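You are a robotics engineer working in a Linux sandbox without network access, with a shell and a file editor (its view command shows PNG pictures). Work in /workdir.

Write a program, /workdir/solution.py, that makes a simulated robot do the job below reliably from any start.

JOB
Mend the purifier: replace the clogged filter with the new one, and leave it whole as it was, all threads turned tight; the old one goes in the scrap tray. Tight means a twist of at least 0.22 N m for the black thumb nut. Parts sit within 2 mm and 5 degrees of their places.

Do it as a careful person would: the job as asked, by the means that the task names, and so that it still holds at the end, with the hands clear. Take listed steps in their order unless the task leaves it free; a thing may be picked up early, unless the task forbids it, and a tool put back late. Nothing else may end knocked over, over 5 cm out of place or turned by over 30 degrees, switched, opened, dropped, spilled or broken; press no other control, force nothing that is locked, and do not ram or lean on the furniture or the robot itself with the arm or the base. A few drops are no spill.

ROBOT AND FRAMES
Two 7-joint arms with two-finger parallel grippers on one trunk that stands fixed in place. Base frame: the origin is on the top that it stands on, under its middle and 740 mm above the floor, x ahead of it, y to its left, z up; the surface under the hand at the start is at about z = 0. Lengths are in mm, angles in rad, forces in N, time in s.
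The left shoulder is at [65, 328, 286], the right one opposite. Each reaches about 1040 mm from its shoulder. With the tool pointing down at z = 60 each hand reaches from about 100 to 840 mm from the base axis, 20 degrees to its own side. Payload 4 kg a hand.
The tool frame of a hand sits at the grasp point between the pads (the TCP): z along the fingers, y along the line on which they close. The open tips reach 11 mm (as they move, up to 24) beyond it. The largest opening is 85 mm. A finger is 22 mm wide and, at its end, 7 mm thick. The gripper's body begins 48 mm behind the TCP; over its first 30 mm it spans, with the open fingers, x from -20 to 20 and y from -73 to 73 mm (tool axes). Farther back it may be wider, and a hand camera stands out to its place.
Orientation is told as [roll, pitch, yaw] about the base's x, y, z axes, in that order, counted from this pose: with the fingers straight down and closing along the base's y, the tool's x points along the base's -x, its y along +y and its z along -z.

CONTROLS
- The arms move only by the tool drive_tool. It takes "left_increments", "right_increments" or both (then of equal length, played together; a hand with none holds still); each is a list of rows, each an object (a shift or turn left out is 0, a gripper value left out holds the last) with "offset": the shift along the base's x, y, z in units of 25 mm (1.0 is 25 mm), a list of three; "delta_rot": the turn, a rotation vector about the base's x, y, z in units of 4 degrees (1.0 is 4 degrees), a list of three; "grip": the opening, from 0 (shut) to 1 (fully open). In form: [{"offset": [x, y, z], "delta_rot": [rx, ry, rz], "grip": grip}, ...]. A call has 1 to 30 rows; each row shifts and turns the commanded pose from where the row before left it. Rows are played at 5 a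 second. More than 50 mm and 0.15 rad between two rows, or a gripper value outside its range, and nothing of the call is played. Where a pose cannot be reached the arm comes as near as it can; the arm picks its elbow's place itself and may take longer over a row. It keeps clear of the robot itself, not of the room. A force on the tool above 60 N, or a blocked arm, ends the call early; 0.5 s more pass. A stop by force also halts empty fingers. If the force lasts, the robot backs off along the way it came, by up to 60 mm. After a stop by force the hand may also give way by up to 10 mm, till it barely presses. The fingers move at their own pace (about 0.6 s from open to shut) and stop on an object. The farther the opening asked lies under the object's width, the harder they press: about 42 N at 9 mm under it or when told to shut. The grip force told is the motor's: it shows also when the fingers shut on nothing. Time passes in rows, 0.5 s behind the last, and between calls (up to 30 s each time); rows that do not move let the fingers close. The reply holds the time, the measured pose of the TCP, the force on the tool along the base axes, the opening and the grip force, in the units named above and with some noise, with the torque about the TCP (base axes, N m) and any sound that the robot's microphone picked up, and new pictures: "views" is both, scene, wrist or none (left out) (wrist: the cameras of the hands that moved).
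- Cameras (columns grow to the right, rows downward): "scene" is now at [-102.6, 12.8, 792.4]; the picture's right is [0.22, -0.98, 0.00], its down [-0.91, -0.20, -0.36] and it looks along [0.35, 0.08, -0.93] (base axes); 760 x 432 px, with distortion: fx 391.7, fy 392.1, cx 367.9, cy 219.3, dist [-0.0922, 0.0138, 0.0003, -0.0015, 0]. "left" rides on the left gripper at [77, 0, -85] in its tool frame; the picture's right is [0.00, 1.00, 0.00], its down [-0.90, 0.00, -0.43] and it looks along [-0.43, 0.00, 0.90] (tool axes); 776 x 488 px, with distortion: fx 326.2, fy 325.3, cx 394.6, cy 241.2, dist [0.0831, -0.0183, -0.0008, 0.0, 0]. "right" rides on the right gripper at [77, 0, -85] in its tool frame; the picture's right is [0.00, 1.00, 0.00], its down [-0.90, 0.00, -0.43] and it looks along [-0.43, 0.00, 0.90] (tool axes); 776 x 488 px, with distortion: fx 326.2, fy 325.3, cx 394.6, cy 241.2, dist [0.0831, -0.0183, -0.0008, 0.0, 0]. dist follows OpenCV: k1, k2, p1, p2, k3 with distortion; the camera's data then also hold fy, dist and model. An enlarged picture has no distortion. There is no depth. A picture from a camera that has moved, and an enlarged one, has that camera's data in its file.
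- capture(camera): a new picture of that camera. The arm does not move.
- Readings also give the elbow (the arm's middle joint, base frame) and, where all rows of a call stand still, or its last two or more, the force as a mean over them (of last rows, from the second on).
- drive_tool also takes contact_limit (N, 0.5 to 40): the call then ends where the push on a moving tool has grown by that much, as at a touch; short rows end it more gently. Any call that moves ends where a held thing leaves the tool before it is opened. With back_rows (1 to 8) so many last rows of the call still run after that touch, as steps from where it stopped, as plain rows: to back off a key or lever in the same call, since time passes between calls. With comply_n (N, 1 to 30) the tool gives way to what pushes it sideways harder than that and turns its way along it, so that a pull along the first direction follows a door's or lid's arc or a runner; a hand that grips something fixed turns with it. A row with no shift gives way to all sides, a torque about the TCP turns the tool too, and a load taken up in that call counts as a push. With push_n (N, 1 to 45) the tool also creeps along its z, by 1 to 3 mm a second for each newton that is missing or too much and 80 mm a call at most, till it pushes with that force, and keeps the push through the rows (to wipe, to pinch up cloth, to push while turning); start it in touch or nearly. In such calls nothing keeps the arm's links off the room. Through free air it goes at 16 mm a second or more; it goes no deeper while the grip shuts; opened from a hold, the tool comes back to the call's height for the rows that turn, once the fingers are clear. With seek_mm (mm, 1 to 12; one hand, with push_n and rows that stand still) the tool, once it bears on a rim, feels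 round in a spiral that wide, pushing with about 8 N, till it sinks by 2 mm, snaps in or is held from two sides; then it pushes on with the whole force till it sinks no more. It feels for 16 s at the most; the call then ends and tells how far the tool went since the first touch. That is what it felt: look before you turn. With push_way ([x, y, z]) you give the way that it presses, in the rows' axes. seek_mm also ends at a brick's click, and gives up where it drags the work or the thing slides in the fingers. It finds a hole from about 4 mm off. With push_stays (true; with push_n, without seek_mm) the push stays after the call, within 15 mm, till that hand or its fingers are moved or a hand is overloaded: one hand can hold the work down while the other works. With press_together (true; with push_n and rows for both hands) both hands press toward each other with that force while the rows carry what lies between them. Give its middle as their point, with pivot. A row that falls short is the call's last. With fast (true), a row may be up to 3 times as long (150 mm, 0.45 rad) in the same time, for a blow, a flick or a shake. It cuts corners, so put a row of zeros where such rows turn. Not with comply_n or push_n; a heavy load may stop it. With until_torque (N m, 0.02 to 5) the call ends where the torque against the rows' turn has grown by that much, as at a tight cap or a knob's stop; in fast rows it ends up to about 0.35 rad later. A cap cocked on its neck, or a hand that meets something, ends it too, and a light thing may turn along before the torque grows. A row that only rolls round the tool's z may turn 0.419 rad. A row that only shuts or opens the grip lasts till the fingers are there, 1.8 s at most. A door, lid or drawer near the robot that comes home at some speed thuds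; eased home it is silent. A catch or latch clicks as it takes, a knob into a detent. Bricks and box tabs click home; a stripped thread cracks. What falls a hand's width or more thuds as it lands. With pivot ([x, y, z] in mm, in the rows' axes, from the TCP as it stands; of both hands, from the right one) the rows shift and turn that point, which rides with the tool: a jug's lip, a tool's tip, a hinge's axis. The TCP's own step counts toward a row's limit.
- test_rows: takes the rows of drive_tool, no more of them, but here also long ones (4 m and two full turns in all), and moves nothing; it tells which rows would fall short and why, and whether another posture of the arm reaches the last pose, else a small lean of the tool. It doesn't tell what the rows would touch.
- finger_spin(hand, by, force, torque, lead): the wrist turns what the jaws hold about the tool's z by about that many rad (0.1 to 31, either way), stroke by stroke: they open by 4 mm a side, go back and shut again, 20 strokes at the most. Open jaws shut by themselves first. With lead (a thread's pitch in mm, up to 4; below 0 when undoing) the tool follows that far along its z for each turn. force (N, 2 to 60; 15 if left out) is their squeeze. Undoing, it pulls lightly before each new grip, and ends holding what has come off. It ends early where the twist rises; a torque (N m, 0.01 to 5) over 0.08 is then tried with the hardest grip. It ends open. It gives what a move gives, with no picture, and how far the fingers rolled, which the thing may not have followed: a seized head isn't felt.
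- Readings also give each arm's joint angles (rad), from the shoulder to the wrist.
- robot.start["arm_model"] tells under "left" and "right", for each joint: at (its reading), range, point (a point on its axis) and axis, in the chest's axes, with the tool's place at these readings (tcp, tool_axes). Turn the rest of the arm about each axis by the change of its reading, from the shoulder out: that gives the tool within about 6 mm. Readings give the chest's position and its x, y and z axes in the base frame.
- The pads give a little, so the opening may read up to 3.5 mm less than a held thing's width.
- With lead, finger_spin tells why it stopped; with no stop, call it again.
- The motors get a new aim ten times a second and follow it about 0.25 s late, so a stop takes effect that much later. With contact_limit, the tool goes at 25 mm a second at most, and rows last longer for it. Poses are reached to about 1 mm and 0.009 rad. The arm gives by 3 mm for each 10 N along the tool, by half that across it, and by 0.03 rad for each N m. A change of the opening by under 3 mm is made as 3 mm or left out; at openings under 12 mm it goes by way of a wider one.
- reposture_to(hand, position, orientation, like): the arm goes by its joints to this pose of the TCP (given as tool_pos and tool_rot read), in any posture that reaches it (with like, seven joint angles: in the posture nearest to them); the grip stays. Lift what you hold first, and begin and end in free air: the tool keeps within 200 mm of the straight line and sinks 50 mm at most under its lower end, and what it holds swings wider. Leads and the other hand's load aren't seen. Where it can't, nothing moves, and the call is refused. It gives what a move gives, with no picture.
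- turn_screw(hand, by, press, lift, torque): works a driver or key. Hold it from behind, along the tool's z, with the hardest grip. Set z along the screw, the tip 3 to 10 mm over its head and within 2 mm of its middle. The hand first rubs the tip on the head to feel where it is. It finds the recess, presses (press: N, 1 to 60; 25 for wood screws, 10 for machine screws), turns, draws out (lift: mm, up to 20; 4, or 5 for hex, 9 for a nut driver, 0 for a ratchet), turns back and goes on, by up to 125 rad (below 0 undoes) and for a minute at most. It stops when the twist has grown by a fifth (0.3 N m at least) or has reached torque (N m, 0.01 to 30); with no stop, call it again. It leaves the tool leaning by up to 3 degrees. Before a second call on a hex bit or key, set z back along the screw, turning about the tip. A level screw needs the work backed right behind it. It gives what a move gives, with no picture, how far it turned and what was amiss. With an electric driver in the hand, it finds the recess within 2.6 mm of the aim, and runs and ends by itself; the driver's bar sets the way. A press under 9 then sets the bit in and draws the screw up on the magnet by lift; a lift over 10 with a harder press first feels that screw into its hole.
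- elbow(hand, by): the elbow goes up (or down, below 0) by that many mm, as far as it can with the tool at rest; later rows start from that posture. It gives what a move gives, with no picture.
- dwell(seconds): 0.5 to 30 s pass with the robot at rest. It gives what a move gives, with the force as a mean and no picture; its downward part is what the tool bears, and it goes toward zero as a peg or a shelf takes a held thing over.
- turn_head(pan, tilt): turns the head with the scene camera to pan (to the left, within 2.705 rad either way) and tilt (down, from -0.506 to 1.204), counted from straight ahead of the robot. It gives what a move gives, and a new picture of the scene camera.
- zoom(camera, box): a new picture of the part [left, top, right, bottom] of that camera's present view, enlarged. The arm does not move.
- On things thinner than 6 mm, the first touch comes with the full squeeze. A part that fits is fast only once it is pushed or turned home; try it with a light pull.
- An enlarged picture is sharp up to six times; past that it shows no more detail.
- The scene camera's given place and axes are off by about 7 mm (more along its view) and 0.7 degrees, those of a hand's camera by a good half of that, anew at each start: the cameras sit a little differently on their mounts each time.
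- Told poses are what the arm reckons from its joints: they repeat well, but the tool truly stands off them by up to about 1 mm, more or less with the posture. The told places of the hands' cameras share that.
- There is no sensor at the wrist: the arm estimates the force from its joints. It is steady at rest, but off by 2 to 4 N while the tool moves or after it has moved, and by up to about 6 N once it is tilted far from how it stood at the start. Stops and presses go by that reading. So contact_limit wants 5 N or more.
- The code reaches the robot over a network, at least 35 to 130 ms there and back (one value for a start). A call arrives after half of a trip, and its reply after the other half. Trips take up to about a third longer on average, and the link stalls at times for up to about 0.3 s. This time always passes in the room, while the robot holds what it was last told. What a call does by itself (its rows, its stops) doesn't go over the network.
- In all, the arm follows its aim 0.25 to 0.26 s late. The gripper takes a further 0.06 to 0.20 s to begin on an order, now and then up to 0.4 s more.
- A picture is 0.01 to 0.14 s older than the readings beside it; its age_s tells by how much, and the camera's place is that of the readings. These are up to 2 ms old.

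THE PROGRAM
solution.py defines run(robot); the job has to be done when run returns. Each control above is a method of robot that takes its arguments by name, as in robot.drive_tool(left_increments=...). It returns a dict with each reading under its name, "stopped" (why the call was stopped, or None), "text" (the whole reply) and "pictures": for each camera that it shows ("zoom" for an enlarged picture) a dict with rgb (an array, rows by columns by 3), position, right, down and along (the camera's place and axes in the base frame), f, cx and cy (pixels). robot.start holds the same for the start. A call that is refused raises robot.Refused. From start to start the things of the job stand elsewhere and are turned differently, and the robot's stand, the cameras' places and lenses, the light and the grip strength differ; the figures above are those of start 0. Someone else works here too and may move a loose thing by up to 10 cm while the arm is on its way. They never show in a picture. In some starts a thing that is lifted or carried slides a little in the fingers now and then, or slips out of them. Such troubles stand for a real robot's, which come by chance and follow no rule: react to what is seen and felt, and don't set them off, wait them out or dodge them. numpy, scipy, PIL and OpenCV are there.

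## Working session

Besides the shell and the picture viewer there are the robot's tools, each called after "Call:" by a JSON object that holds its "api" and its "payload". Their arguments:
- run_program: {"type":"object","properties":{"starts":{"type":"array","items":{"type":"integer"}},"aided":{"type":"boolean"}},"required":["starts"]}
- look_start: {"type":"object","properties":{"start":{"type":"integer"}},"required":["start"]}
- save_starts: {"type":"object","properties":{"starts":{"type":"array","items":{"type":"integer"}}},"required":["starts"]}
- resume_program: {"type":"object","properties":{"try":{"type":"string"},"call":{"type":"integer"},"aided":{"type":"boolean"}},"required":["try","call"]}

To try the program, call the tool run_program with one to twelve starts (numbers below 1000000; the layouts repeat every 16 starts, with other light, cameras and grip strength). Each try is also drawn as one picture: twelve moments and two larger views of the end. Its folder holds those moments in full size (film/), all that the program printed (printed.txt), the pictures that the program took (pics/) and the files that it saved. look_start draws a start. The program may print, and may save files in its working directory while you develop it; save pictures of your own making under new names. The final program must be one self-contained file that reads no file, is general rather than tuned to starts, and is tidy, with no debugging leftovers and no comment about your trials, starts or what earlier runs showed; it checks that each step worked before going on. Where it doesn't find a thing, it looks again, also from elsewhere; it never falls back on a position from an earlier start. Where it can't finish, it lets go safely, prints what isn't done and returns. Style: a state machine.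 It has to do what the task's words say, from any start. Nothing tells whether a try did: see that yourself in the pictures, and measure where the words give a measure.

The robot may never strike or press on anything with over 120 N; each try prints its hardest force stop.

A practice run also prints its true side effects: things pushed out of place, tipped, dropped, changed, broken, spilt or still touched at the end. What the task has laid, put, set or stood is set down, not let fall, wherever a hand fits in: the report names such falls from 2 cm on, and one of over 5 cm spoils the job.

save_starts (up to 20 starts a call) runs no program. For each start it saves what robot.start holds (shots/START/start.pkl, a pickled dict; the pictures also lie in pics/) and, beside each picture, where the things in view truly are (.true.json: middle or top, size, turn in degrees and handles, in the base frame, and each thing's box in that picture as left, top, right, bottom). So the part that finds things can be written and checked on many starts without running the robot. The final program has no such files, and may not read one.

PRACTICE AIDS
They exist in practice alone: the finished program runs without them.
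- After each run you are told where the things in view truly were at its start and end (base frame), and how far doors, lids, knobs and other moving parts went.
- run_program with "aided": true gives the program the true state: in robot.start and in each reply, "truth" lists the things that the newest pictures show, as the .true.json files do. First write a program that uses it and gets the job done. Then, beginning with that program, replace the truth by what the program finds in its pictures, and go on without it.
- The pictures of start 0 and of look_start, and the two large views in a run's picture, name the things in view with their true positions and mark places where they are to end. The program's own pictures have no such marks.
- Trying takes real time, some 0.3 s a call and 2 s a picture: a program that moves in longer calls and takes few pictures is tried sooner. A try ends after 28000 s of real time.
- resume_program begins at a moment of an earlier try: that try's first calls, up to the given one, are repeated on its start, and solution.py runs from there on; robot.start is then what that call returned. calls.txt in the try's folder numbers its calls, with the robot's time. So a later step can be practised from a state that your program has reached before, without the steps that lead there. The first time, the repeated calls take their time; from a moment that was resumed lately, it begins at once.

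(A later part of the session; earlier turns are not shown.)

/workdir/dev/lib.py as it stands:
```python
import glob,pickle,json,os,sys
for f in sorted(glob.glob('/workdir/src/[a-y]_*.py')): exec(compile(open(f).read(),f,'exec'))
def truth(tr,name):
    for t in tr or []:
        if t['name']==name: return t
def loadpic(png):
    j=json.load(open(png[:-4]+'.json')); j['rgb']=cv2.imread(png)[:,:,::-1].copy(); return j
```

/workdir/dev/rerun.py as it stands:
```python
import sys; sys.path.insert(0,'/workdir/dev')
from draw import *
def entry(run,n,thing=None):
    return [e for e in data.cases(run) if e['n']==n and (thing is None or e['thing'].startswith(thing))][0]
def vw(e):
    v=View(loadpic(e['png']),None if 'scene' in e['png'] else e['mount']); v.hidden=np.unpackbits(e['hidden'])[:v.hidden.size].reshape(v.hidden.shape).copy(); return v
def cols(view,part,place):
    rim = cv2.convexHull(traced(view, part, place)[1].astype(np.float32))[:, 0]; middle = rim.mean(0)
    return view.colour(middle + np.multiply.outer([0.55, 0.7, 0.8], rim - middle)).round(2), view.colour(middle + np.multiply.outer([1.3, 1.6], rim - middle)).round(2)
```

```bash
cd /workdir; grep -n "DROP filter" -A75 runs/058_start3011/log.txt | grep -v "test ok" | grep "====\|PRINT\|DROP\|capt\|MAKE\|FIND filter\|contact" | sed "s/capt .*\(G\[[^]]*\][^ ]*\).*/\1/; s/ q7.*STOP/ STOP/" | cut -c1-150 | head -40; grep "PRINT" runs/058_start3011/log.txt | cut -c25-120 | sort | uniq -c
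```

```text
121:DROP filter guard row 3 of 5 from [160 16 67 -1 0]
123-PRINT Setback while trying to take the guard off: the filter guard has slipped out of the fingers
124-===== recover ['clogged filter']
125-===== search ['clogged filter']
126-98 G[157 14]z36y-94TILT6
127-   FIND filter guard r120 none err None 17.5s
132-103 G[157 14]z36y-94TILT6
137-108 G[157 14]z36y-94TILT6
138-   MAKEOUT filter guard [159 15 0] [157.6 14.3 62] yaw 20 tilt -0 sup 0.00 truth ([157.0, 14.0, 69.0], 6) 14.5s
139-===== lift_guard ['clogged filter', 'filter guard']
142-111 G[157 14]z36y-94TILT6
148-115 G[157 14]z36y-94TILT6
149-   FIND filter guard r16 none err None 0.4s
150-   FIND filter guard r130 none err None 1.8s
151-PRINT Setback while trying to take the guard off: the filter guard is not in sight
152-===== recover ['clogged filter', 'filter guard']
156-===== search ['clogged filter']
157-119 G[157 14]z36y-94TILT6
158-   FIND filter guard r120 none err None 13.2s
163-124 G[157 14]z36y-94TILT6
167-128 G[157 14]z36y-94TILT6
168-   MAKEOUT filter guard [159 15 0] [158 14.5 62] yaw 24 tilt -0 sup 0.00 truth ([157.0, 14.0, 69.0], 6) 8.8s
169-===== lift_guard ['clogged filter', 'filter guard']
172-131 G[157 14]z36y-94TILT6
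178-135 G[157 14]z36y-94TILT6
179-   FIND filter guard r16 none err None 0.4s
180-   FIND filter guard r130 none err None 2.5s
181-PRINT Setback while trying to take the guard off: the filter guard is not in sight
182-===== recover ['clogged filter', 'filter guard']
186-===== search ['clogged filter']
187-139 G[157 14]z36y-94TILT6
188-   FIND filter guard r120 none err None 13.0s
193-144 G[157 14]z36y-94TILT6
      1  guard off; put the clogged filter in the scrap tray; put the new filter on; put the guard back;
      1 ng to take the guard off: the filter guard has slipped out of the fingers
     11 ng to take the guard off: the filter guard is not in sight
      1 ng to undo the thumb nut: the thumb nut has slipped out of the fingers
```

```bash
cd /workdir; cat /tmp/mo.py | head -40; cat dev/data.py | head -30
```

```text
import sys; sys.path.insert(0,'/workdir/dev')
from rerun import *
from multiprocessing import Pool
import lib
def views_of(e):
    d=e['png'].split('/pics')[0]; n=int(e['png'].split('/')[-1][:3])
    p0=min([(n-int(p.split('/')[-1][:3]),p) for p,c in data.cams(d) if np.abs(c-e['cam0']).max()<0.06 and int(p.split('/')[-1][:3])<n])[1]
    return [vw(dict(e,png=p0,hidden=e['hidden0'])),vw(e)]
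def bench_of(e):
    b=Bench(); A=e['all']
    for p in PARTS: b.stack=[]
    for s in (HOUSING,TRAY):
        t=A.get(data.NAMES[s.name])
        b.places[s]=Place(np.array(t['centre'])*FLAT,math.radians(t['yaw'])) if t else Place(np.array([900.,900,0]))
    return b
def w(e):
    th=TH[e['thing']]; V=views_of(e); b=bench_of(e); t=truepos(e); out=[]
    for at in (th.attitudes,th.propped_attitudes):
        R=[(round(float(p.support),2),round(float(length(p.position-t)),1),round(math.degrees(abs(wrapped(p.tilt))))) for p in triangulate(V,th,e['centre'],at,partial(b.floor,th))]
        out.append(sorted(set(R),reverse=True)[:3])
        if R: break
    return e['png'][5:-4].replace('pics/',''),th.name[:9],round(float(length((t-e['centre'])[:2]))),e['truth']['tilt'],out
if __name__=='__main__':
    C=[e for a in sys.argv[1:] for e in data.cases('runs/'+a) if e['reach']==-1 and e['truth'] and not TH[e['thing']].tint]
    with Pool(2) as p:
        for r in p.map(w,C,1): print(*r)
# builds a list of cases: picture, thing, search centre, truth
import glob,pickle,json,numpy as np
NAMES={'purifier housing':'blue purifier housing','scrap tray':'scrap tray','thumb nut':'black thumb nut','filter guard':'steel filter guard','clogged filter':'clogged filter','new filter':'new filter'}
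def cams(d):
    out=[]
    for j in sorted(glob.glob(d+'/pics/*.json')):
        if j.endswith('.true.json') or 'zoom' in j: continue
        out.append((j[:-5]+'.png',np.array(json.load(open(j))['position'])))
    return out
def cases(pattern):
    C=[]
    for f in sorted(glob.glob(pattern+'/finds.pkl')):
        d=f[:-10]; P=cams(d)
        for e in pickle.load(open(f,'rb')):
            m=[(abs(int(p.split('/')[-1][:3])-e['n']),p) for p,c in P if np.abs(c-e['cam']).max()<0.06]
            if not m: continue
            e['png']=min(m)[1]; C.append(e)
    return C
if __name__=='__main__':
    C=cases('runs/021_*')+cases('runs/023_*')
    from collections import Counter
    print(Counter((e['thing'],'scene' in e['png'],e.get('held',False),e['truth'] is not None) for e in C))
    print({k:v for k,v in C[5].items() if k!='hidden'})
    print(open(glob.glob('shots/0/pics/*scene.true.json')[0]).read()[:900])
```

```bash
cd /workdir && md5sum solution.py dev/solution_057.py && wc -l src/*.py && cat dev/build.sh
```

```text
cca0907d02ec00e5586d6672c250616c  solution.py
cca0907d02ec00e5586d6672c250616c  dev/solution_057.py
   52 src/a_head.py
  183 src/b_things.py
  313 src/c_vision.py
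  185 src/d_room.py
  413 src/e_arm.py
  103 src/f_bench.py
  378 src/g_worker.py
  271 src/h_task.py
 1898 total
#!/bin/bash
# build.sh [debug|final] [extra files]
cd /workdir; m=$1; shift
cat src/[a-y]_*.py > solution.py
[ "$m" = debug ] && cat dev/debug.py "$@" >> solution.py
python -m py_compile solution.py && wc -l solution.py
```

```bash
cd /workdir && cat src/g_worker.py
```

```text
# ---------------------------------------------------------------- handling things

class Worker:
    """Finds, takes and puts the parts, with one arm at a time."""

    LEANS = (0.0, 0.18, -0.18, 0.35, -0.35, 0.5, 0.65, 0.8)
    TIPPING_LEANS = (-0.72, 0.85, 1.02, 1.24)   # from which a quarter turn keeps the hand off the table

    def __init__(self, robot):
        self.robot = robot
        self.arms = [Arm(robot, side) for side in ("left", "right")]    # the main one first
        self.bench = Bench()
        self.places = self.bench.places
        self.room = None
        self.scene_offset = np.zeros(3)     # what the scene camera's told place is off by
        self.guard_yaw = None               # the hand's yaw on taking the guard off, to put it back as it was
        self.fallen = set()                 # parts that have not been set down since they slipped
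        self.shifted = set()                # pairs of an arm and a part that it has moved to get at it

    # looking

    def scene(self, pan=0.0, tilt=1.204):
        view = View(self.robot.turn_head(pan=pan, tilt=tilt)["pictures"]["scene"])
        view.origin = view.origin + self.scene_offset
        return view

    def map_room(self):
        """With both arms out of the way, find the things in the scene and map the table round them."""
        for arm in self.arms:
            arm.park()
        first = self.scene()
        others = (self.scene(pan, tilt) for pan, tilt in ((0.5, 1.15), (-0.5, 1.15), (0.0, 0.95)))
        for view in itertools.chain([first], others):
            for thing in (HOUSING, TRAY, NEW_FILTER):
                if thing not in self.places and (thing is HOUSING or HOUSING in self.places):
                    for place in self.bench.sightings(view, thing, Room.CENTRE, 380, [(0.0, 0.0)])[:1]:
                        self.bench.note(thing, place)
            if all(thing in self.places for thing in (HOUSING, TRAY, NEW_FILTER)):
                break
        if HOUSING not in self.places:
            raise Setback(f"the {HOUSING.name} is not in sight")
        self.room = Room(first, self.places, [arm.shoulder for arm in self.arms])
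        self.arms.sort(key=lambda arm: arm.shoulder[1] * self.places[HOUSING].position[1])

    def measure(self):
        """Learn how the hand's camera sits, and just where the purifier is, by views from several sides."""
        arm, views, places = self.arm, [], []
        for roll, height in ((-1.7, 240.0), (-1.7, 170.0), (0.0, 200.0), (1.7, 170.0), (1.7, 240.0)):
            middle = self.places[HOUSING].position
            arm.approach(self.room, Station(middle + height * UP, roll=roll), self.grasps(self.LEANS[:6]))
            view = arm.look()
            for found in find(view, HOUSING, middle, 130)[:1]:
                place = fit([view], HOUSING, found, [8.0, 8.0, 8.0, 0.3, 1e-3])
                if places:
                    place.yaw = places[0].yaw + wrapped(place.yaw - places[0].yaw, math.pi / 2)
                views.append(view)
                places.append(place)
                if length(found.position - middle) > 30:
                    self.bench.note(HOUSING, found)
        if len(views) < 4:
            raise Missing(HOUSING)
        mount, place, worst = calibrate(views, places)
        if worst > 1.0:
            raise Setback("the views of the purifier disagree")
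        offset = place.position - self.places[HOUSING].position
        if all(each.mount is None for each in self.arms) and length(offset) < 30:
            self.scene_offset = offset
            self.room.shift(offset)
            for other in self.places.values():
                other.position = other.position + offset
        arm.mount = mount
        self.bench.note(HOUSING, place)

    def observe(self, *things):
        """Look at things from where the hand is; gives how far they are from where they were thought to be."""
        view = self.arm.look()
        return max([self.bench.observe(view, thing) for thing in things])

    def leads(self, thing):
        """Points at which a thing may be: first those near the hand, then from ever wider looks."""
        def nearest_first(points):
            return sorted(points, key=lambda point: length(point - start))

        def sighted(view, centre, reach):
            return [place.position for place in self.bench.sightings(view, thing, centre, reach)
                    if self.room.at(self.room.clutter_distance, place.position[None]) > 0][:3]

        arm, start = self.arm, self.arm.aim[:3] * FLAT
        yield from sighted(arm.look(), start, 120.0)
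        if self.bench.off_rod(start) < 80:
            yield self.places[HOUSING].position
        self.stow()
        if thing.tint:
            yield from sighted(self.scene(), Room.CENTRE, 440.0)
        else:
            yield from nearest_first(self.room.news(self.scene(), thing))
        for point in nearest_first(self.room.lookouts()):
            with contextlib.suppress(NoWay):
                arm.approach(self.room, Station(point + 230 * UP), self.grasps(self.LEANS[:4]))
                yield from sighted(arm.look(), point, 120.0)

    def look_for(self, thing):
        """Search for a thing till close views from two sides bear it out."""
        arm, tried = self.arm, []
        for point in self.leads(thing):
            point, views = point * FLAT, []
            occupied = thing in PARTS and self.bench.taken(thing, point)
            if occupied or any(length(point - other) < 20 for other in tried):
                continue
            tried.append(point)
            with contextlib.suppress(NoWay):
                for roll in (-1.5, 1.5):
                    arm.approach(self.room, Station(point + 180 * UP, roll=roll), self.grasps(self.LEANS))
                    views.append(arm.look())
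                place = self.bench.make_out(views, thing, point)
                if place:
                    return self.bench.note(thing, place)
        raise NoWay(f"the {arm.side} hand has not found the {thing.name}")

    def stow(self):
        """Park the working arm, by way of the open air over the purifier."""
        if not self.arm.parked:
            with contextlib.suppress(NoWay):
                self.arm.approach(self.room, Station(self.places[HOUSING].position + 300 * UP, roll=0.0))
            self.arm.park()

    def change_hands(self):
        self.stow()
        self.arm = self.arms[self.arm is self.arms[0]]

    # taking

    @staticmethod
    def grasps(leans, yaws=(None,)):
        """Grasps in which the hand keeps its lean."""
        return [(yaw, lean, lean) for yaw in yaws for lean in leans]

    def tipping_grasps(self, part, place):
        """Grasps from which a quarter turn of the hand brings a part nearer to upright."""
        tops = [math.atan2(place.axis[1], place.axis[0]) + end * math.pi for end in range(1 + part.reversible)]
        return [(top + math.pi * (lean < 0) if place.lying else None, lean, lean - math.copysign(LYING, lean))
                for top in tops for lean in self.TIPPING_LEANS]

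    def can_tip(self, part, place):
        station = self.station_at(part, place, leaning=True)
        return any(self.arm.stances(self.room, station, *grasp[:2]) for grasp in self.tipping_grasps(part, place))

    def station_at(self, part, place, leaning=False):
        """Where the pads take a part at a place. The corners of leaning pads reach lower."""
        along = max(part.bite, 18.0 if leaning else 0.0) - part.height / 2
        point = place.position + along * place.axis * (1 if place.upright or place.lying else -1)
        on_rod = self.bench.off_rod(point) < 9
        worked_on = (part, HOUSING, *self.bench.stack) if on_rod else (part,)
        yaw = None if part is not GUARD else self.guard_yaw if on_rod else place.yaw
        return Station(point, pad_spot(part), part.opening, worked_on, yaw=yaw)

    def close_in(self, thing, approach):
        """Go above a thing, and again if it has moved or cannot be seen from there; gives what `approach` gave."""
        arm = self.arm
        for _ in range(4):
            chosen = approach()
            try:
                if self.observe(thing) < 12:
                    return chosen
            except Missing:
                farther = Station(self.places[thing].position, spot=(40, 0, 220))
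                arm.approach(self.room, farther, self.grasps([arm.aim[4]]))
                self.observe(thing)
                return approach()
        raise Setback(f"the {thing.name} does not stay put")

    def take(self, part, grasps, onward=None):
        """Pick up a part, in a stance from which the hand can go on to the onward station."""
        arm = self.arm
        later = self.close_in(HOUSING if part in self.bench.stack else part, lambda: arm.approach(
            self.room, self.station_at(part, self.places[part]), grasps, onward))
        for close in (False, True):
            place, (yaw, lean) = self.places[part], arm.aim[3:]
            yaw += wrapped(place.yaw - yaw, math.pi) if place.tipped else 0.0
            station = self.station_at(part, place, max(abs(lean), abs(later), place.tilt) > 0.1)
            pose = station.pose(yaw, lean)
            arm.settle(raised(pose, pose[2] + part.top(place) + 22 - station.point[2]))
            if not close and place.upright and self.observe(part) > 8:
                raise Setback(f"the {part.name} has moved")
        if arm.feel_down(pose[2], 10.0):
            raise Setback(f"something is in the way round the {part.name}")
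        self.lift(part, place, later)

    def lift(self, part, place, later):
        """Shut the fingers on a part and raise it; `later` is the hand's lean for setting it down."""
        arm = self.arm
        arm.grip(0.0)
        if not arm.spans(part):
            raise Setback(f"the {part.name} is not in the fingers")
        pose = arm.pose
        slant = pose[4] - place.tilt * (-1 if place.tipped and math.cos(place.yaw - pose[3]) < 0 else 1)
        middle = (place.position - pose[:3]) @ tool_axes(pose) * [1, 0, 1]
        quarters = round((later - slant) / LYING)
        if part.reversible and abs(quarters) == 2:
            slant, quarters = slant + quarters * LYING, 0
        arm.load = Load(part, middle, slant, quarters * LYING)
        if part is GUARD and self.guard_yaw is None:
            self.guard_yaw = pose[3]
        self.bench.forget(part)
        arm.rise()

    # putting

    def station_for_load(self, point, floor, worked_on=()):
        load = self.arm.load
        middle = load.part.resting(point, floor, tilt=load.tilt).position
        yaw = self.guard_yaw if load.part is GUARD and worked_on else None
        return Station(middle, load.middle, load.part.opening, worked_on, yaw=yaw)

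    def load_height(self):
        load = self.arm.load
        return load.part.underside(load.place(self.arm.pose))

    def lower(self, floor, limit=7.0):
        """Sink till the load rests; gives how far above the floor that is."""
        arm = self.arm
        if not arm.feel_down(arm.aim[2] - (self.load_height() - floor) - 8, limit):
            arm.look()
            if not arm.feel_down(arm.aim[2] - 12, limit):
                raise Setback(f"nothing bears the {arm.load.part.name}")
        return self.load_height() - floor

    def release(self):
        """Let go of the resting load and go up; gives the part."""
        arm, load = self.arm, self.arm.load
        place = load.place(arm.pose)
        floor = self.bench.floor(load.part, place.position)
        self.bench.note(load.part, load.part.resting(place.position, floor, place.yaw, load.tilt))
        self.fallen.discard(load.part)
        arm.load = None
        arm.grip(min(load.part.opening, 2 * load.part.radius + 16))
        arm.rise()
        return load.part

    def drop_offs(self):
        """Spots for the load, with the hand's yaws there: first such that it can be stood up afterwards."""
        load = self.arm.load
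        spots = list(self.room.parking_spots(load.part, self.arms[0].shoulder))
        for spot in spots if load.tilt else ():
            yield spot, [yaw for yaw in np.arange(24) * math.pi / 12
                         if self.can_tip(load.part, load.part.resting(spot, 0.0, yaw, load.tilt))]
        for spot in spots:
            yield spot, [None]

    def set_aside(self):
        """Put the load down on a free spot of the table."""
        arm = self.arm
        for spot, yaws in self.drop_offs():
            try:
                arm.approach(self.room, self.station_for_load(spot, 0.0), self.grasps([arm.load.lean], yaws))
            except NoWay:
                continue
            arm.look()
            arm.move(self.station_for_load(spot, 30.0).pose(arm.aim[3], arm.load.lean))
            if self.lower(0.0) < 8:
                part = self.release()
                if abs(arm.aim[4]) < 0.45:      # a hand that leans farther does not see the spot
                    self.observe(part)
                return
            arm.rise()
        raise NoWay(f"no room for the {arm.load.part.name}")

    def empty_hand(self):
        if self.arm.load:
            self.set_aside()

    def drag(self, part, way):
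        """Draw a part along the table, with the fingertips set astride it or on its top."""
        def approach():
            place = self.places[part]
            waist = place.position + (np.mean(part.flank[1:]) - part.height / 2) * place.axis
            top = Station(waist * FLAT + part.top(place) * UP, (0.0, 0.0, finger_reach(gap)), gap, (part,))
            yaws = (place.yaw, place.yaw + math.pi) if place.tipped else (None,)
            arm.approach(self.room, top, self.grasps(self.LEANS[:5], yaws))
            return top.pose(*arm.aim[3:])

        arm, gap = self.arm, 1.4 * part.radius
        pose = self.close_in(part, approach)
        arm.move(raised(pose, pose[2] + 15))
        arm.feel_down(pose[2] - part.radius, 6.0)
        arm.drive(arm.steps_to([arm.aim + [*way, 0, 0]], 4.0), push_n=6.0, push_way=[0, 0, -1])
        arm.forget_aim()
        arm.rise()
        self.places[part].position += way
        if self.observe(part) > 0.7 * length(way):
            raise Setback(f"the {part.name} does not come along")

    def shift(self, part):
        """Move a part to a free spot, and set it on the end or side that is lowest."""
        while not self.arm.load:
            place = self.places[part]
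            ways = [(place.yaw, place.skew), (place.yaw + math.pi, -place.skew)] if place.tipped else [(None, 0.0)]
            try:
                self.take(part, [(yaw, lean, lean - skew) for yaw, skew in ways for lean in self.LEANS])
            except NoWay:
                way = None if part in self.bench.stack else self.room.way_out(part)
                if way is None:
                    raise
                self.drag(part, way)
        self.set_aside()

    def take_or_shift(self, part, grasps, onward=None):
        """Take a part; where it is awkward to get at, only move it to a handier spot."""
        try:
            self.take(part, grasps, onward)
            self.shifted.discard((self.arm, part))
        except NoWay:
            if (self.arm, part) in self.shifted:
                raise
            self.shift(part)
            self.shifted.add((self.arm, part))

    def fetch(self, part, home):
        """Get a part into the fingers, upright and in a grasp that serves for putting it on its home."""
        arm = self.arm
        for _ in range(8):
            if arm.load and arm.load.part is part and arm.load.tilt == 0:
                return
            if arm.load:
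                self.set_aside()
            elif self.places[part].askew:
                self.shift(part)
            elif not self.places[part].upright:
                self.take_or_shift(part, self.tipping_grasps(part, self.places[part]))
                self.empty_hand()
            else:
                floor = THREAD_TOP if part is NUT else home.floor
                onward = self.station_at(part, part.resting(self.places[home].position, floor))
                self.take_or_shift(part, self.grasps(self.LEANS), onward)
        raise Setback(f"the {part.name} does not come upright")

    def bring(self, part, home, floor, clear):
        """Carry a part to where its underside hangs at the height `clear` over the middle of its home."""
        arm = self.arm
        self.fetch(part, home)
        worked_on = (HOUSING, *self.bench.stack) if home is HOUSING else ()
        self.close_in(home, lambda: arm.approach(
            self.room, self.station_for_load(self.places[home].position, floor, worked_on),
            self.grasps([arm.load.lean])))
        arm.settle(self.station_for_load(self.places[home].position, clear).pose(arm.aim[3], arm.load.lean))

    def put_on_rod(self, part):
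        """Put a part down over the rod, and see that it is there."""
        arm = self.arm
        floor = THREAD_TOP if part is NUT else part.seat
        self.bring(part, HOUSING, floor, ROD_TOP + 16)
        if self.lower(floor) > 2.5 and self.lower(floor, 11.0) > 2.5:
            arm.drive([arm.aim] * 2, push_n=10.0, push_way=[0, 0, -1], seek_mm=5.0)
            arm.forget_aim()
            arm.look()
            if self.load_height() - floor > 3.0 and self.lower(floor) > 3.0:
                raise Setback(f"the {part.name} does not go down over the rod")
        self.observe(HOUSING, self.release())
        if part not in self.bench.stack:
            raise Setback(f"the {part.name} is not on the rod")

    def straddle_nut(self):
        """Bring the open fingers round the nut on the rod, with the hand straight and free to roll."""
        def station():
            seat = NUT.resting(self.places[HOUSING].position, NUT.seat + 2.5)
            return replace(self.station_at(NUT, seat), roll=0.0, turns=(-0.8, -0.4, 0.4, 0.8))

        arm = self.arm
        self.close_in(HOUSING, lambda: arm.approach(self.room, station()))
        pose = station().pose(arm.aim[3], 0.0)
        arm.settle(raised(pose, pose[2] + 26))
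        if arm.feel_down(pose[2], 10.0):
            raise Setback("something is in the way round the nut")
        return pose
```

```bash
cd /workdir && cat src/f_bench.py
```

```text
# ---------------------------------------------------------------- keeping track of things

class Missing(Setback):
    """A thing is not where it was thought to be."""

    def __init__(self, thing):
        super().__init__(f"the {thing.name} is not in sight")
        self.thing = thing


class Bench:
    """What is known of where the job's things are."""

    def __init__(self):
        self.places = {}                        # a part that is lost or in the fingers has none
        self.stack = [OLD_FILTER, GUARD, NUT]   # what sits on the rod, from below

    def off_rod(self, points):
        return length((points - self.places[HOUSING].position) * FLAT)

    def note(self, thing, place):
        """Enter a thing's place; what sits on the rod goes along with the housing."""
        if thing is HOUSING:
            for part in self.stack:
                if part in self.places:
                    self.places[part].position += place.position - self.places[HOUSING].position
                else:
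                    self.places[part] = part.resting(place.position, part.seat)
        elif thing in PARTS:
            self.forget(thing)
            tilt = wrapped(place.tilt)
            place = replace(place, yaw=place.yaw + math.pi * (tilt < 0), tilt=abs(tilt))
            if place.upright and not place.askew and self.off_rod(place.position) < 9:
                self.stack.append(thing)
        self.places[thing] = place

    def forget(self, part):
        self.places.pop(part, None)
        if part in self.stack:
            self.stack.remove(part)

    def floor(self, part, points):
        """The height at which the part would rest over each point."""
        heights = np.zeros(points.shape[:-1])
        if part in self.places and self.places[part].askew:
            return heights + part.underside(self.places[part])
        for slab in (TRAY, HOUSING):
            if slab in self.places:
                heights = np.where(slab.distance(self.places[slab], points) < 0, slab.floor, heights)
        return np.where(part is NUT and self.off_rod(points) < 9, (NUT.seat + THREAD_TOP) / 2, heights)

    def lies_in(self, part, slab):
        return slab.distance(self.places[slab], self.places[part].position) < 0

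    def taken(self, thing, point):
        """Whether another part is known to be where a thing's middle would be."""
        return any(part.distance(self.places[part], point) < 0 for part in PARTS
                   if part is not thing and part in self.places
                   and not (part in self.stack and (thing is NUT or thing.radius > part.radius)))

    def sightings(self, view, thing, centre, reach, attitudes=None):
        """The places near the centre at which a view shows a thing, leaving out those of other parts."""
        if thing.tint:
            return find(view, thing, centre, reach)
        places = find(view, thing, centre, reach, attitudes or thing.attitudes, partial(self.floor, thing))
        return [place for place in places if not self.taken(thing, place.position)]

    def make_out(self, views, thing, centre):
        """A thing's place near the centre, however it lies, if views from several sides agree on it."""
        if thing.tint:
            places = [find(view, thing, centre, 40.0) for view in views]
            return places[0][0] if all(places) else None
        for attitudes in (thing.attitudes, thing.propped_attitudes):
            places = [place for place in triangulate(views, thing, centre, attitudes, partial(self.floor, thing))
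                      if not self.taken(thing, place.position)]
            if places:
                seen = max(places, key=lambda place: place.support)
                floor = self.floor(thing, seen.position)
                rests = abs(seen.skew) * thing.radius < 4.5 and abs(thing.underside(seen) + 1 - floor) < 7
                rests |= thing.underside(seen) < -7     # propped like that, it would stick in the table
                return thing.resting(seen.position, floor, seen.yaw, seen.tilt - seen.skew) if rests else seen
        return None

    def observe(self, view, thing):
        """Find a thing in a view near where it was thought to be; gives how far off it is."""
        before = self.places[thing]
        for reach in (16.0, 130.0):
            places = self.sightings(view, thing, before.position, reach, [(before.yaw, before.tilt)])
            if places and (reach > 16 or length(places[0].position - before.position) < reach):
                break
        if not places:
            raise Missing(thing)
        self.note(thing, places[0])
        return length((places[0].position - before.position) * FLAT)

    def nut_height(self, view):
        """How high the nut's underside is on the rod; None if the view does not show it there."""
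        starts = [NUT.resting(self.places[HOUSING].position, height) for height in (90, 94, 98, 102)]
        seen = max((fit([view], NUT, start, [0.3, 0.3, 4.0, 1e-3, 1e-3]) for start in starts),
                   key=lambda place: place.support)
        return NUT.underside(seen) if seen.support > 0.8 * LEAST_SUPPORT else None  # it is dark on dark there
```

```bash
cd /workdir && cat src/h_task.py && cat src/a_head.py
```

```text
# ---------------------------------------------------------------- the job

class State(Enum):
    SURVEY = "find the purifier"
    UNDO_NUT = "undo the thumb nut"
    LIFT_GUARD = "take the guard off"
    SCRAP_OLD_FILTER = "put the clogged filter in the scrap tray"
    FIT_NEW_FILTER = "put the new filter on"
    FIT_GUARD = "put the guard back"
    FIT_NUT = "put the thumb nut back"
    RUN_NUT_DOWN = "run the thumb nut down its thread"
    TIGHTEN = "turn the thumb nut tight"
    WITHDRAW = "take the hand clear"
    DONE = "done"
    RECOVER = "recover from a setback"
    SEARCH = "find what is missing"
    CLEAR_AWAY = "move a stray part out of the way"
    GIVE_UP = "let go safely"


class Jammed(Setback):
    """The nut has to come off and go on again."""


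class Mender(Worker):
    """The state machine. Each state is a method of its name, which gives the next state."""

    PATIENCE = 12       # setbacks at any one step
    TWIST = 0.45        # N m aimed at: the 0.22 that the job asks, and more than the reading can be off by
    SLIP_TWIST = 0.32   # N m that will do if the fingers slip round the nut at that, stroke after stroke

    def __init__(self, robot):
        super().__init__(robot)
        self.setback = None
        self.doubted = None     # a slab that is not at its noted place
        self.setbacks = Counter()
        self.scrapped = self.nut_down = self.nut_tight = False

    def run(self):
        state = State.SURVEY
        while state is not State.DONE:
            try:
                state = getattr(self, state.name.lower())()
            except Exception as setback:    # whatever went wrong, the hand is not to be left in the work
                print(f"Setback while trying to {state.value}: {setback}")
                self.setback = setback
                self.setbacks[state] += 1
                state = State.RECOVER if self.setbacks[state] < self.PATIENCE else State.GIVE_UP

    def due(self):
        """The state that the facts call for."""
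        if self.arm.mount is None:
            return State.SURVEY
        if self.missing():
            return State.SEARCH
        if self.strays():
            return State.CLEAR_AWAY
        return self.step_due()

    def step_due(self):
        stack = self.bench.stack
        if stack != ASSEMBLY[:len(stack)]:
            return {NUT: State.UNDO_NUT, GUARD: State.LIFT_GUARD}.get(stack[-1], State.SCRAP_OLD_FILTER)
        if not self.scrapped:
            return State.SCRAP_OLD_FILTER
        seated = [part for part in stack if part not in self.fallen]
        if stack == [NEW_FILTER] and not self.filter_centred():
            return State.FIT_NEW_FILTER
        if seated != ASSEMBLY:
            return (State.FIT_NEW_FILTER, State.FIT_GUARD, State.FIT_NUT)[len(seated)]
        return State.WITHDRAW if self.nut_tight else State.TIGHTEN if self.nut_down else State.RUN_NUT_DOWN

    def missing(self):
        held = self.arm.load and self.arm.load.part
        return [thing for thing in (HOUSING, *PARTS, TRAY)
                if thing is self.doubted or (thing not in self.places and thing is not held)]

    def strays(self):
        """Parts that have ended up on the housing or in the tray, where they do not belong."""
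        loose = [part for part in PARTS if part in self.places and part not in self.bench.stack]
        return [part for part in loose if self.bench.lies_in(part, HOUSING)
                or (part is not OLD_FILTER and self.bench.lies_in(part, TRAY))]

    def filter_centred(self):
        return self.bench.off_rod(self.places[NEW_FILTER].position) < 1.4

    # the steps of the job

    def survey(self):
        if self.room is None:
            self.map_room()
        self.measure()
        return self.due()

    def undo_nut(self):
        self.nut_down = self.nut_tight = False
        pose = self.straddle_nut()
        self.twist_nut(0.5)
        if "come off" not in self.spin_nut(pose, -1, force=25.0):
            raise Setback("the nut does not come off")
        drawn_up = self.arm.pose[2] - pose[2] - 1.0
        self.lift(NUT, NUT.resting(self.arm.pose[:3], THREAD_TOP + drawn_up), 0.0)
        self.set_aside()
        return self.due()

    def lift_guard(self):
        self.empty_hand()
        flats = self.places[HOUSING].yaw + (np.arange(GUARD_FLATS) + 0.5) * 2 * math.pi / GUARD_FLATS
        self.take(GUARD, self.grasps(self.LEANS, flats))
        self.set_aside()
        return self.due()

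    def scrap_old_filter(self):
        try:
            self.bring(OLD_FILTER, TRAY, TRAY.floor, TRAY.rim + 20)
            if self.lower(TRAY.floor) > 8:
                raise Setback("something is in the way in the tray")
            self.observe(TRAY, self.release())
        except NoWay:
            if OLD_FILTER not in self.places or not self.bench.lies_in(OLD_FILTER, TRAY):
                raise
        self.scrapped = self.bench.lies_in(OLD_FILTER, TRAY)
        if not self.scrapped:
            raise Setback("the clogged filter is not in the tray")
        return self.due()

    def fit_new_filter(self):
        self.put_on_rod(NEW_FILTER)
        if not self.filter_centred():
            raise Setback("the new filter sits off the middle")
        return self.due()

    def fit_guard(self):
        self.put_on_rod(GUARD)
        return self.due()

    def fit_nut(self):
        self.put_on_rod(NUT)
        return self.due()

    def run_nut_down(self):
        self.spin_nut(self.straddle_nut(), 1, force=12.0, torque=0.08)
        rolled = self.arm.reading["fingers rolled"]
        if not self.nut_is_down():
            raise Setback("the nut has stopped short") if rolled > 1.0 else Jammed("the nut binds")
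        self.nut_down = True
        return self.due()

    def tighten(self):
        self.straddle_nut()
        twists = []
        while max(twists, default=0.0) < self.TWIST and sum(twist > self.SLIP_TWIST for twist in twists) < 3:
            if len(twists) >= 2 + 4 * any(twist > self.SLIP_TWIST for twist in twists):
                self.nut_down = False
                raise Setback("the nut still turns easily")
            twists.append(self.twist_nut(-0.7))
        if not self.nut_is_down():
            raise Jammed("the nut is tight before it is down")
        print(f"The thumb nut took a twist of about {max(twists):.2f} N m.")
        self.nut_tight = True
        return self.due()

    def withdraw(self):
        self.arm.rise(260.0)
        print("The purifier is mended.")
        return State.DONE

    # the nut on its thread

    def spin_nut(self, pose, way, **options):
        """Spin the nut down (1) or up (-1), centred at the pose, till something stops that; gives what did."""
        arm, rolled = self.arm, 0.0
        while rolled < 100:
            arm.settle(np.append(pose[:3], [arm.aim[3], 0.0]))
            stopped = arm.call("finger_spin", hand=arm.side, by=12.5 * way, lead=THREAD_PITCH * way, **options)
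            arm.forget_aim()
            if stopped:
                return stopped
            rolled += max(abs(arm.reading["fingers rolled"]), 3.0)
        raise Jammed("the nut spins without end")

    def twist_nut(self, angle):
        """Turn the nut step by step till it is tight, at most by the angle; gives the highest twist.

        The hand presses down meanwhile, so that the purifier does not turn along.
        """
        arm = self.arm
        start, readings, twist = arm.aim.copy(), [0.0, 0.0], 0.0
        arm.grip(0.0)
        if not arm.spans(NUT):
            raise Missing(NUT)
        for turn in np.linspace(0, angle, round(abs(angle) / 0.05) + 1):
            if arm.drive([start + [0, 0, 0, turn, 0]] * 2, push_n=8.0):
                raise Setback("the hand was stopped at the nut")
            readings.append(arm.twist)
            twist = max(twist, np.mean(readings[-3:]))
            if twist >= self.TWIST:
                break
        arm.drive([raised(arm.aim, start[2] + 5)], NUT.opening)
        arm.forget_aim()
        arm.settle(start)
        return twist

    def nut_is_down(self):
        """Go up and see whether the nut is down on the guard."""
        self.arm.rise()
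        view = self.arm.look()
        self.bench.observe(view, HOUSING)
        height = self.bench.nut_height(view)
        if height is None:
            raise Missing(NUT)
        return height < NUT.seat + 3.5

    # mishaps

    def recover(self):
        setback, self.setback = self.setback, None
        if isinstance(setback, Slipped):
            self.fallen.add(setback.part)
        else:
            self.arm.shunned.append(self.arm.pose)
        if isinstance(setback, Missing):
            if setback.thing in PARTS:
                self.bench.forget(setback.thing)
            else:
                self.doubted = setback.thing
        self.get_clear()
        if isinstance(setback, NoWay):
            self.empty_hand()
            self.change_hands()
        return State.UNDO_NUT if isinstance(setback, Jammed) else self.due()

    def get_clear(self):
        arm = self.arm
        arm.forget_aim()
        if not arm.load and arm.aim[2] < Arm.TRAVEL - 15:
            arm.grip(arm.gap + 12)
        arm.get_up()
        arm.tuck_elbow()

    def search(self):
        self.empty_hand()
        self.look_for(self.missing()[0])
        self.doubted = None
        return self.due()

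    def clear_away(self):
        self.empty_hand()
        self.shift(self.strays()[0])
        return self.due()

    def give_up(self):
        steps = list(State)
        undone = steps[steps.index(self.step_due()):steps.index(State.WITHDRAW)]
        print("Not done:", "; ".join(step.value for step in undone) or State.WITHDRAW.value)
        for way_out in (self.get_clear, self.empty_hand, self.set_down_here, self.get_clear):
                way_out()
        return State.DONE

    def set_down_here(self):
        """Set the load, if there is one, on whatever is under it."""
        if self.arm.load:
            self.lower(0.0)
            self.release()


def run(robot):
    Mender(robot).run()
"""Replace the purifier's clogged filter.

The program is a state machine (class Mender). Lengths are in mm, angles in rad,
forces in N, and places are in the robot's base frame.
"""
import contextlib
import itertools
import math
from collections import Counter
from dataclasses import dataclass, replace
from enum import Enum
from functools import partial

import cv2
import numpy as np
from scipy import ndimage
from scipy.optimize import least_squares
from scipy.spatial.transform import Rotation

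UP = np.array([0.0, 0.0, 1.0])
FLAT = np.array([1.0, 1.0, 0.0])
LYING = math.pi / 2     # the tilt of a part that lies on its side
TOOL_DOWN = np.diag([-1.0, 1.0, -1.0])


def wrapped(angle, period=2 * math.pi):
    return (angle + period / 2) % period - period / 2


def length(vectors):
    return np.linalg.norm(vectors, axis=-1)


def turning(yaw, tilt=0.0):
    """The matrix that tilts about y and then turns about the vertical."""
    c, s, ct, st = math.cos(yaw), math.sin(yaw), math.cos(tilt), math.sin(tilt)
    return np.array([[c * ct, -s, c * st], [s * ct, c, s * st], [-st, 0.0, ct]])


def spokes(angles):
    """Level unit vectors at these bearings."""
    return np.stack([np.cos(angles), np.sin(angles), np.zeros(len(angles))], -1)


def circle(count):
    return spokes(np.arange(count) * 2 * math.pi / count)


def level_grid(centre, reach, step):
    """Points of a level square or rectangle round the centre; rows run along x and columns along y."""
    ticks = [np.arange(-count, count + 1) * step for count in np.ceil(np.broadcast_to(reach, 2) / step)]
    return np.stack(np.meshgrid(*ticks, [0.0], indexing="ij"), -1)[:, :, 0] + centre
```

```bash
cd /workdir && ls && ls dev && cat dev/x_resume.py dev/x_r.py dev/x_drop2.py dev/x_stop.py; ls -d */058* 058* 2>/dev/null
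```

```text
__pycache__
dev
log.txt
mont.py
pics
runs
shots
solution.py
src
src_v1
start0
base.py
build.sh
c.sh
cand.py
data.py
debug.py
draw.py
ed.py
lib.py
mont.py
plan.py
rerun.py
roomview.py
show.sh
solution_046.py
solution_049.py
solution_050.py
solution_057.py
src_v2_046
src_v3_048
src_v4_050
sv.py
tol.py
x_drop.py
x_drop2.py
x_look.py
x_r.py
x_resume.py
x_shapes.py
x_slip.py
x_stop.py
x_tip.py

# ---- practice only: rebuild what the program knew at a call of an earlier try, and drop parts on purpose
import glob as _glob, json as _json
def _loadpic(p):
    j=_json.load(open(p[:-4]+'.json')); j['rgb']=cv2.imread(p)[:,:,::-1]; j.setdefault('f',j.get('fx')); return j
def _restore(m,folder,n,lost=()):
    d='/workdir/runs/'+folder; E=[e for e in _pk.load(open(d+'/finds.pkl','rb')) if e['n']<=n]
    T={}
    for e in E: T.update(e['all'])
    v=View(_loadpic([x for x in sorted(_glob.glob(d+'/pics/*_scene.png')) if '000_' not in x][0]))
    for t in (HOUSING,TRAY,NEW_FILTER):
        for p in m.bench.sightings(v,t,Room.CENTRE,380,[(0.,0.)])[:1]: m.bench.note(t,p)
    m.room=Room(v,m.places,[a.shoulder for a in m.arms])
    off=(np.array(E[0]['all'][_NAMES[HOUSING]]['centre'])-m.places[HOUSING].position)*FLAT; m.scene_offset=off; m.room.shift(off)
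    m.arms.sort(key=lambda a:a.shoulder[1]*m.places[HOUSING].position[1]); m.arm=m.arms[0]; m.arms[1].parked=True; m.robot.side=m.arm.side
    m.arm.mount=[e['mount'] for e in E if e['mount'] is not None][-1]
    for p in PARTS: m.bench.forget(p)
    for t in (HOUSING,TRAY): x=T[_NAMES[t]]; m.places[t]=Place(np.array(x['centre'])*FLAT,math.radians(x['yaw']))
    for p in (OLD_FILTER,NEW_FILTER,GUARD,NUT):
        if p in lost: continue
        x=T.get(_NAMES[p]); c=np.array(x['centre']) if x else m.places[HOUSING].position
        m.bench.note(p,p.resting(c,round(x['foot_top_z'][0]) if x else p.seat,m.arm.aim[3]))
    m.scrapped=OLD_FILTER in m.places and m.bench.lies_in(OLD_FILTER,TRAY)
    s=Mender.survey
    def first(self): Mender.survey=s; return self.due()
    Mender.survey=first
class _Enough(BaseException): pass
def _stop_at(name):
    def g(s): raise _Enough()
    setattr(Mender,name,g)
_run0=run
def run(robot):
    try: _run0(robot)
    except _Enough:
        _M[0].arm.look(); _print('reached the end of the experiment'); _pk.dump(_DATA,open('finds.pkl','wb'))

_CASES=[('051_start1010',225,(GUARD,),'fit_nut'),('051_start1014',346,(GUARD,),'fit_nut'),('051_start1019',279,(GUARD,),'fit_nut'),
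        ('048_start237',137,(OLD_FILTER,),'fit_new_filter'),('048_start228',474,(NUT,),'run_nut_down')]
def _setup(m):
    def t(c): return float(open('/workdir/runs/'+c[0]+'/calls.txt').read().splitlines()[c[1]-1].split()[1])
    c=min(_CASES,key=lambda c:abs(t(c)-m.robot.start['time_s'])); _log('CASE',c[0])
    _restore(m,*c[:3]); _stop_at(c[3])

# ---- practice only: let the load fall at random moments, to exercise the recovery
import random as _rnd
_DROPS=Counter(); _P=[0.4]; _STATE=[None]
_call0=Arm.call
def _call1(s,control,**k):
    rows=k.get(s.side+'_increments')
    if rows and s.load and s.load.part in (GUARD,NUT) and len(rows)>3 and len(k)==1 and not _DROPS[_M[0].step_due(),s.load.part.name] and _rnd.random()<_P[0]:
        i=_rnd.randrange(len(rows)-1); rows[i]['grip']=min(1,(2*s.load.part.radius+25)/85); _DROPS[_M[0].step_due(),s.load.part.name]+=1
        _log('DROP',s.load.part.name,'row',i,'of',len(rows),'from',_n(np.round(s.aim)))
    return _call0(s,control,**k)
Arm.call=_call1
def _setup(m): _rnd.seed(int(m.robot.start['pictures']['scene']['rgb'].sum())+_SEED)
_SEED=7

class _Enough(BaseException): pass
def _enough(s): raise _Enough()
Mender.run_nut_down=_enough
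_run0=run
def run(robot):
    try: _run0(robot)
    except _Enough:
        _print('reached the end of the experiment'); _pk.dump(_DATA,open('finds.pkl','wb'))
def print(*a,**k):
    import sys
    e=sys.exc_info()[1]
    if e is not None and not isinstance(e,Setback): _log(_tb.format_exc())
    _log('PRINT',*a)
    if not isinstance(e,Setback): _print(*a,**k)
runs/058_start3008
runs/058_start3009
runs/058_start3011
runs/058_start3012
runs/058_start3013
runs/058_start3014
runs/058_start3015
runs/058_start3016
runs/058_start3021
runs/058_start3023
```

```bash
cd /workdir && ls runs/058_start3011 | head; sed -n 95,125p runs/058_start3011/calls.txt | cut -c1-160; grep -n -i "PRINT\|DROP\|STATE" runs/058_start3011/log.txt | head -60
```

```text
calls.txt
film
film.png
finds.pkl
joints.pkl
log.txt
pics
printed.txt
room.pkl
solution.py
95 342.9 s drive_tool
96 344.4 s drive_tool
97 346.0 s drive_tool
98 346.1 s capture
99 355.2 s test_rows
100 357.2 s drive_tool
101 359.2 s drive_tool
102 361.2 s drive_tool
103 361.4 s capture
104 361.6 s test_rows
105 363.8 s drive_tool
106 365.9 s drive_tool
107 367.9 s drive_tool
108 368.0 s capture
109 375.1 s test_rows
110 376.5 s drive_tool
111 376.6 s capture
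112 378.3 s drive_tool
113 379.1 s drive_tool
114 380.0 s drive_tool
115 380.1 s capture
116 382.0 s drive_tool
117 382.1 s test_rows
118 383.5 s drive_tool
119 383.7 s capture
120 391.4 s test_rows
121 393.6 s drive_tool
122 395.8 s drive_tool
123 397.8 s drive_tool
124 397.9 s capture
125 398.2 s test_rows
82:DROP thumb nut row 4 of 8 from [160 15 165 1 0]
84:PRINT Setback while trying to undo the thumb nut: the thumb nut has slipped out of the fingers
121:DROP filter guard row 3 of 5 from [160 16 67 -1 0]
123:PRINT Setback while trying to take the guard off: the filter guard has slipped out of the fingers
151:PRINT Setback while trying to take the guard off: the filter guard is not in sight
181:PRINT Setback while trying to take the guard off: the filter guard is not in sight
212:PRINT Setback while trying to take the guard off: the filter guard is not in sight
246:PRINT Setback while trying to take the guard off: the filter guard is not in sight
275:PRINT Setback while trying to take the guard off: the filter guard is not in sight
308:PRINT Setback while trying to take the guard off: the filter guard is not in sight
339:PRINT Setback while trying to take the guard off: the filter guard is not in sight
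366:PRINT Setback while trying to take the guard off: the filter guard is not in sight
398:PRINT Setback while trying to take the guard off: the filter guard is not in sight
429:PRINT Setback while trying to take the guard off: the filter guard is not in sight
461:PRINT Setback while trying to take the guard off: the filter guard is not in sight
463:PRINT Not done: take the guard off; put the clogged filter in the scrap tray; put the new filter on; put the guard back; put the thumb nut back; run the thumb nut down its thread; turn the thumb nut tight
```

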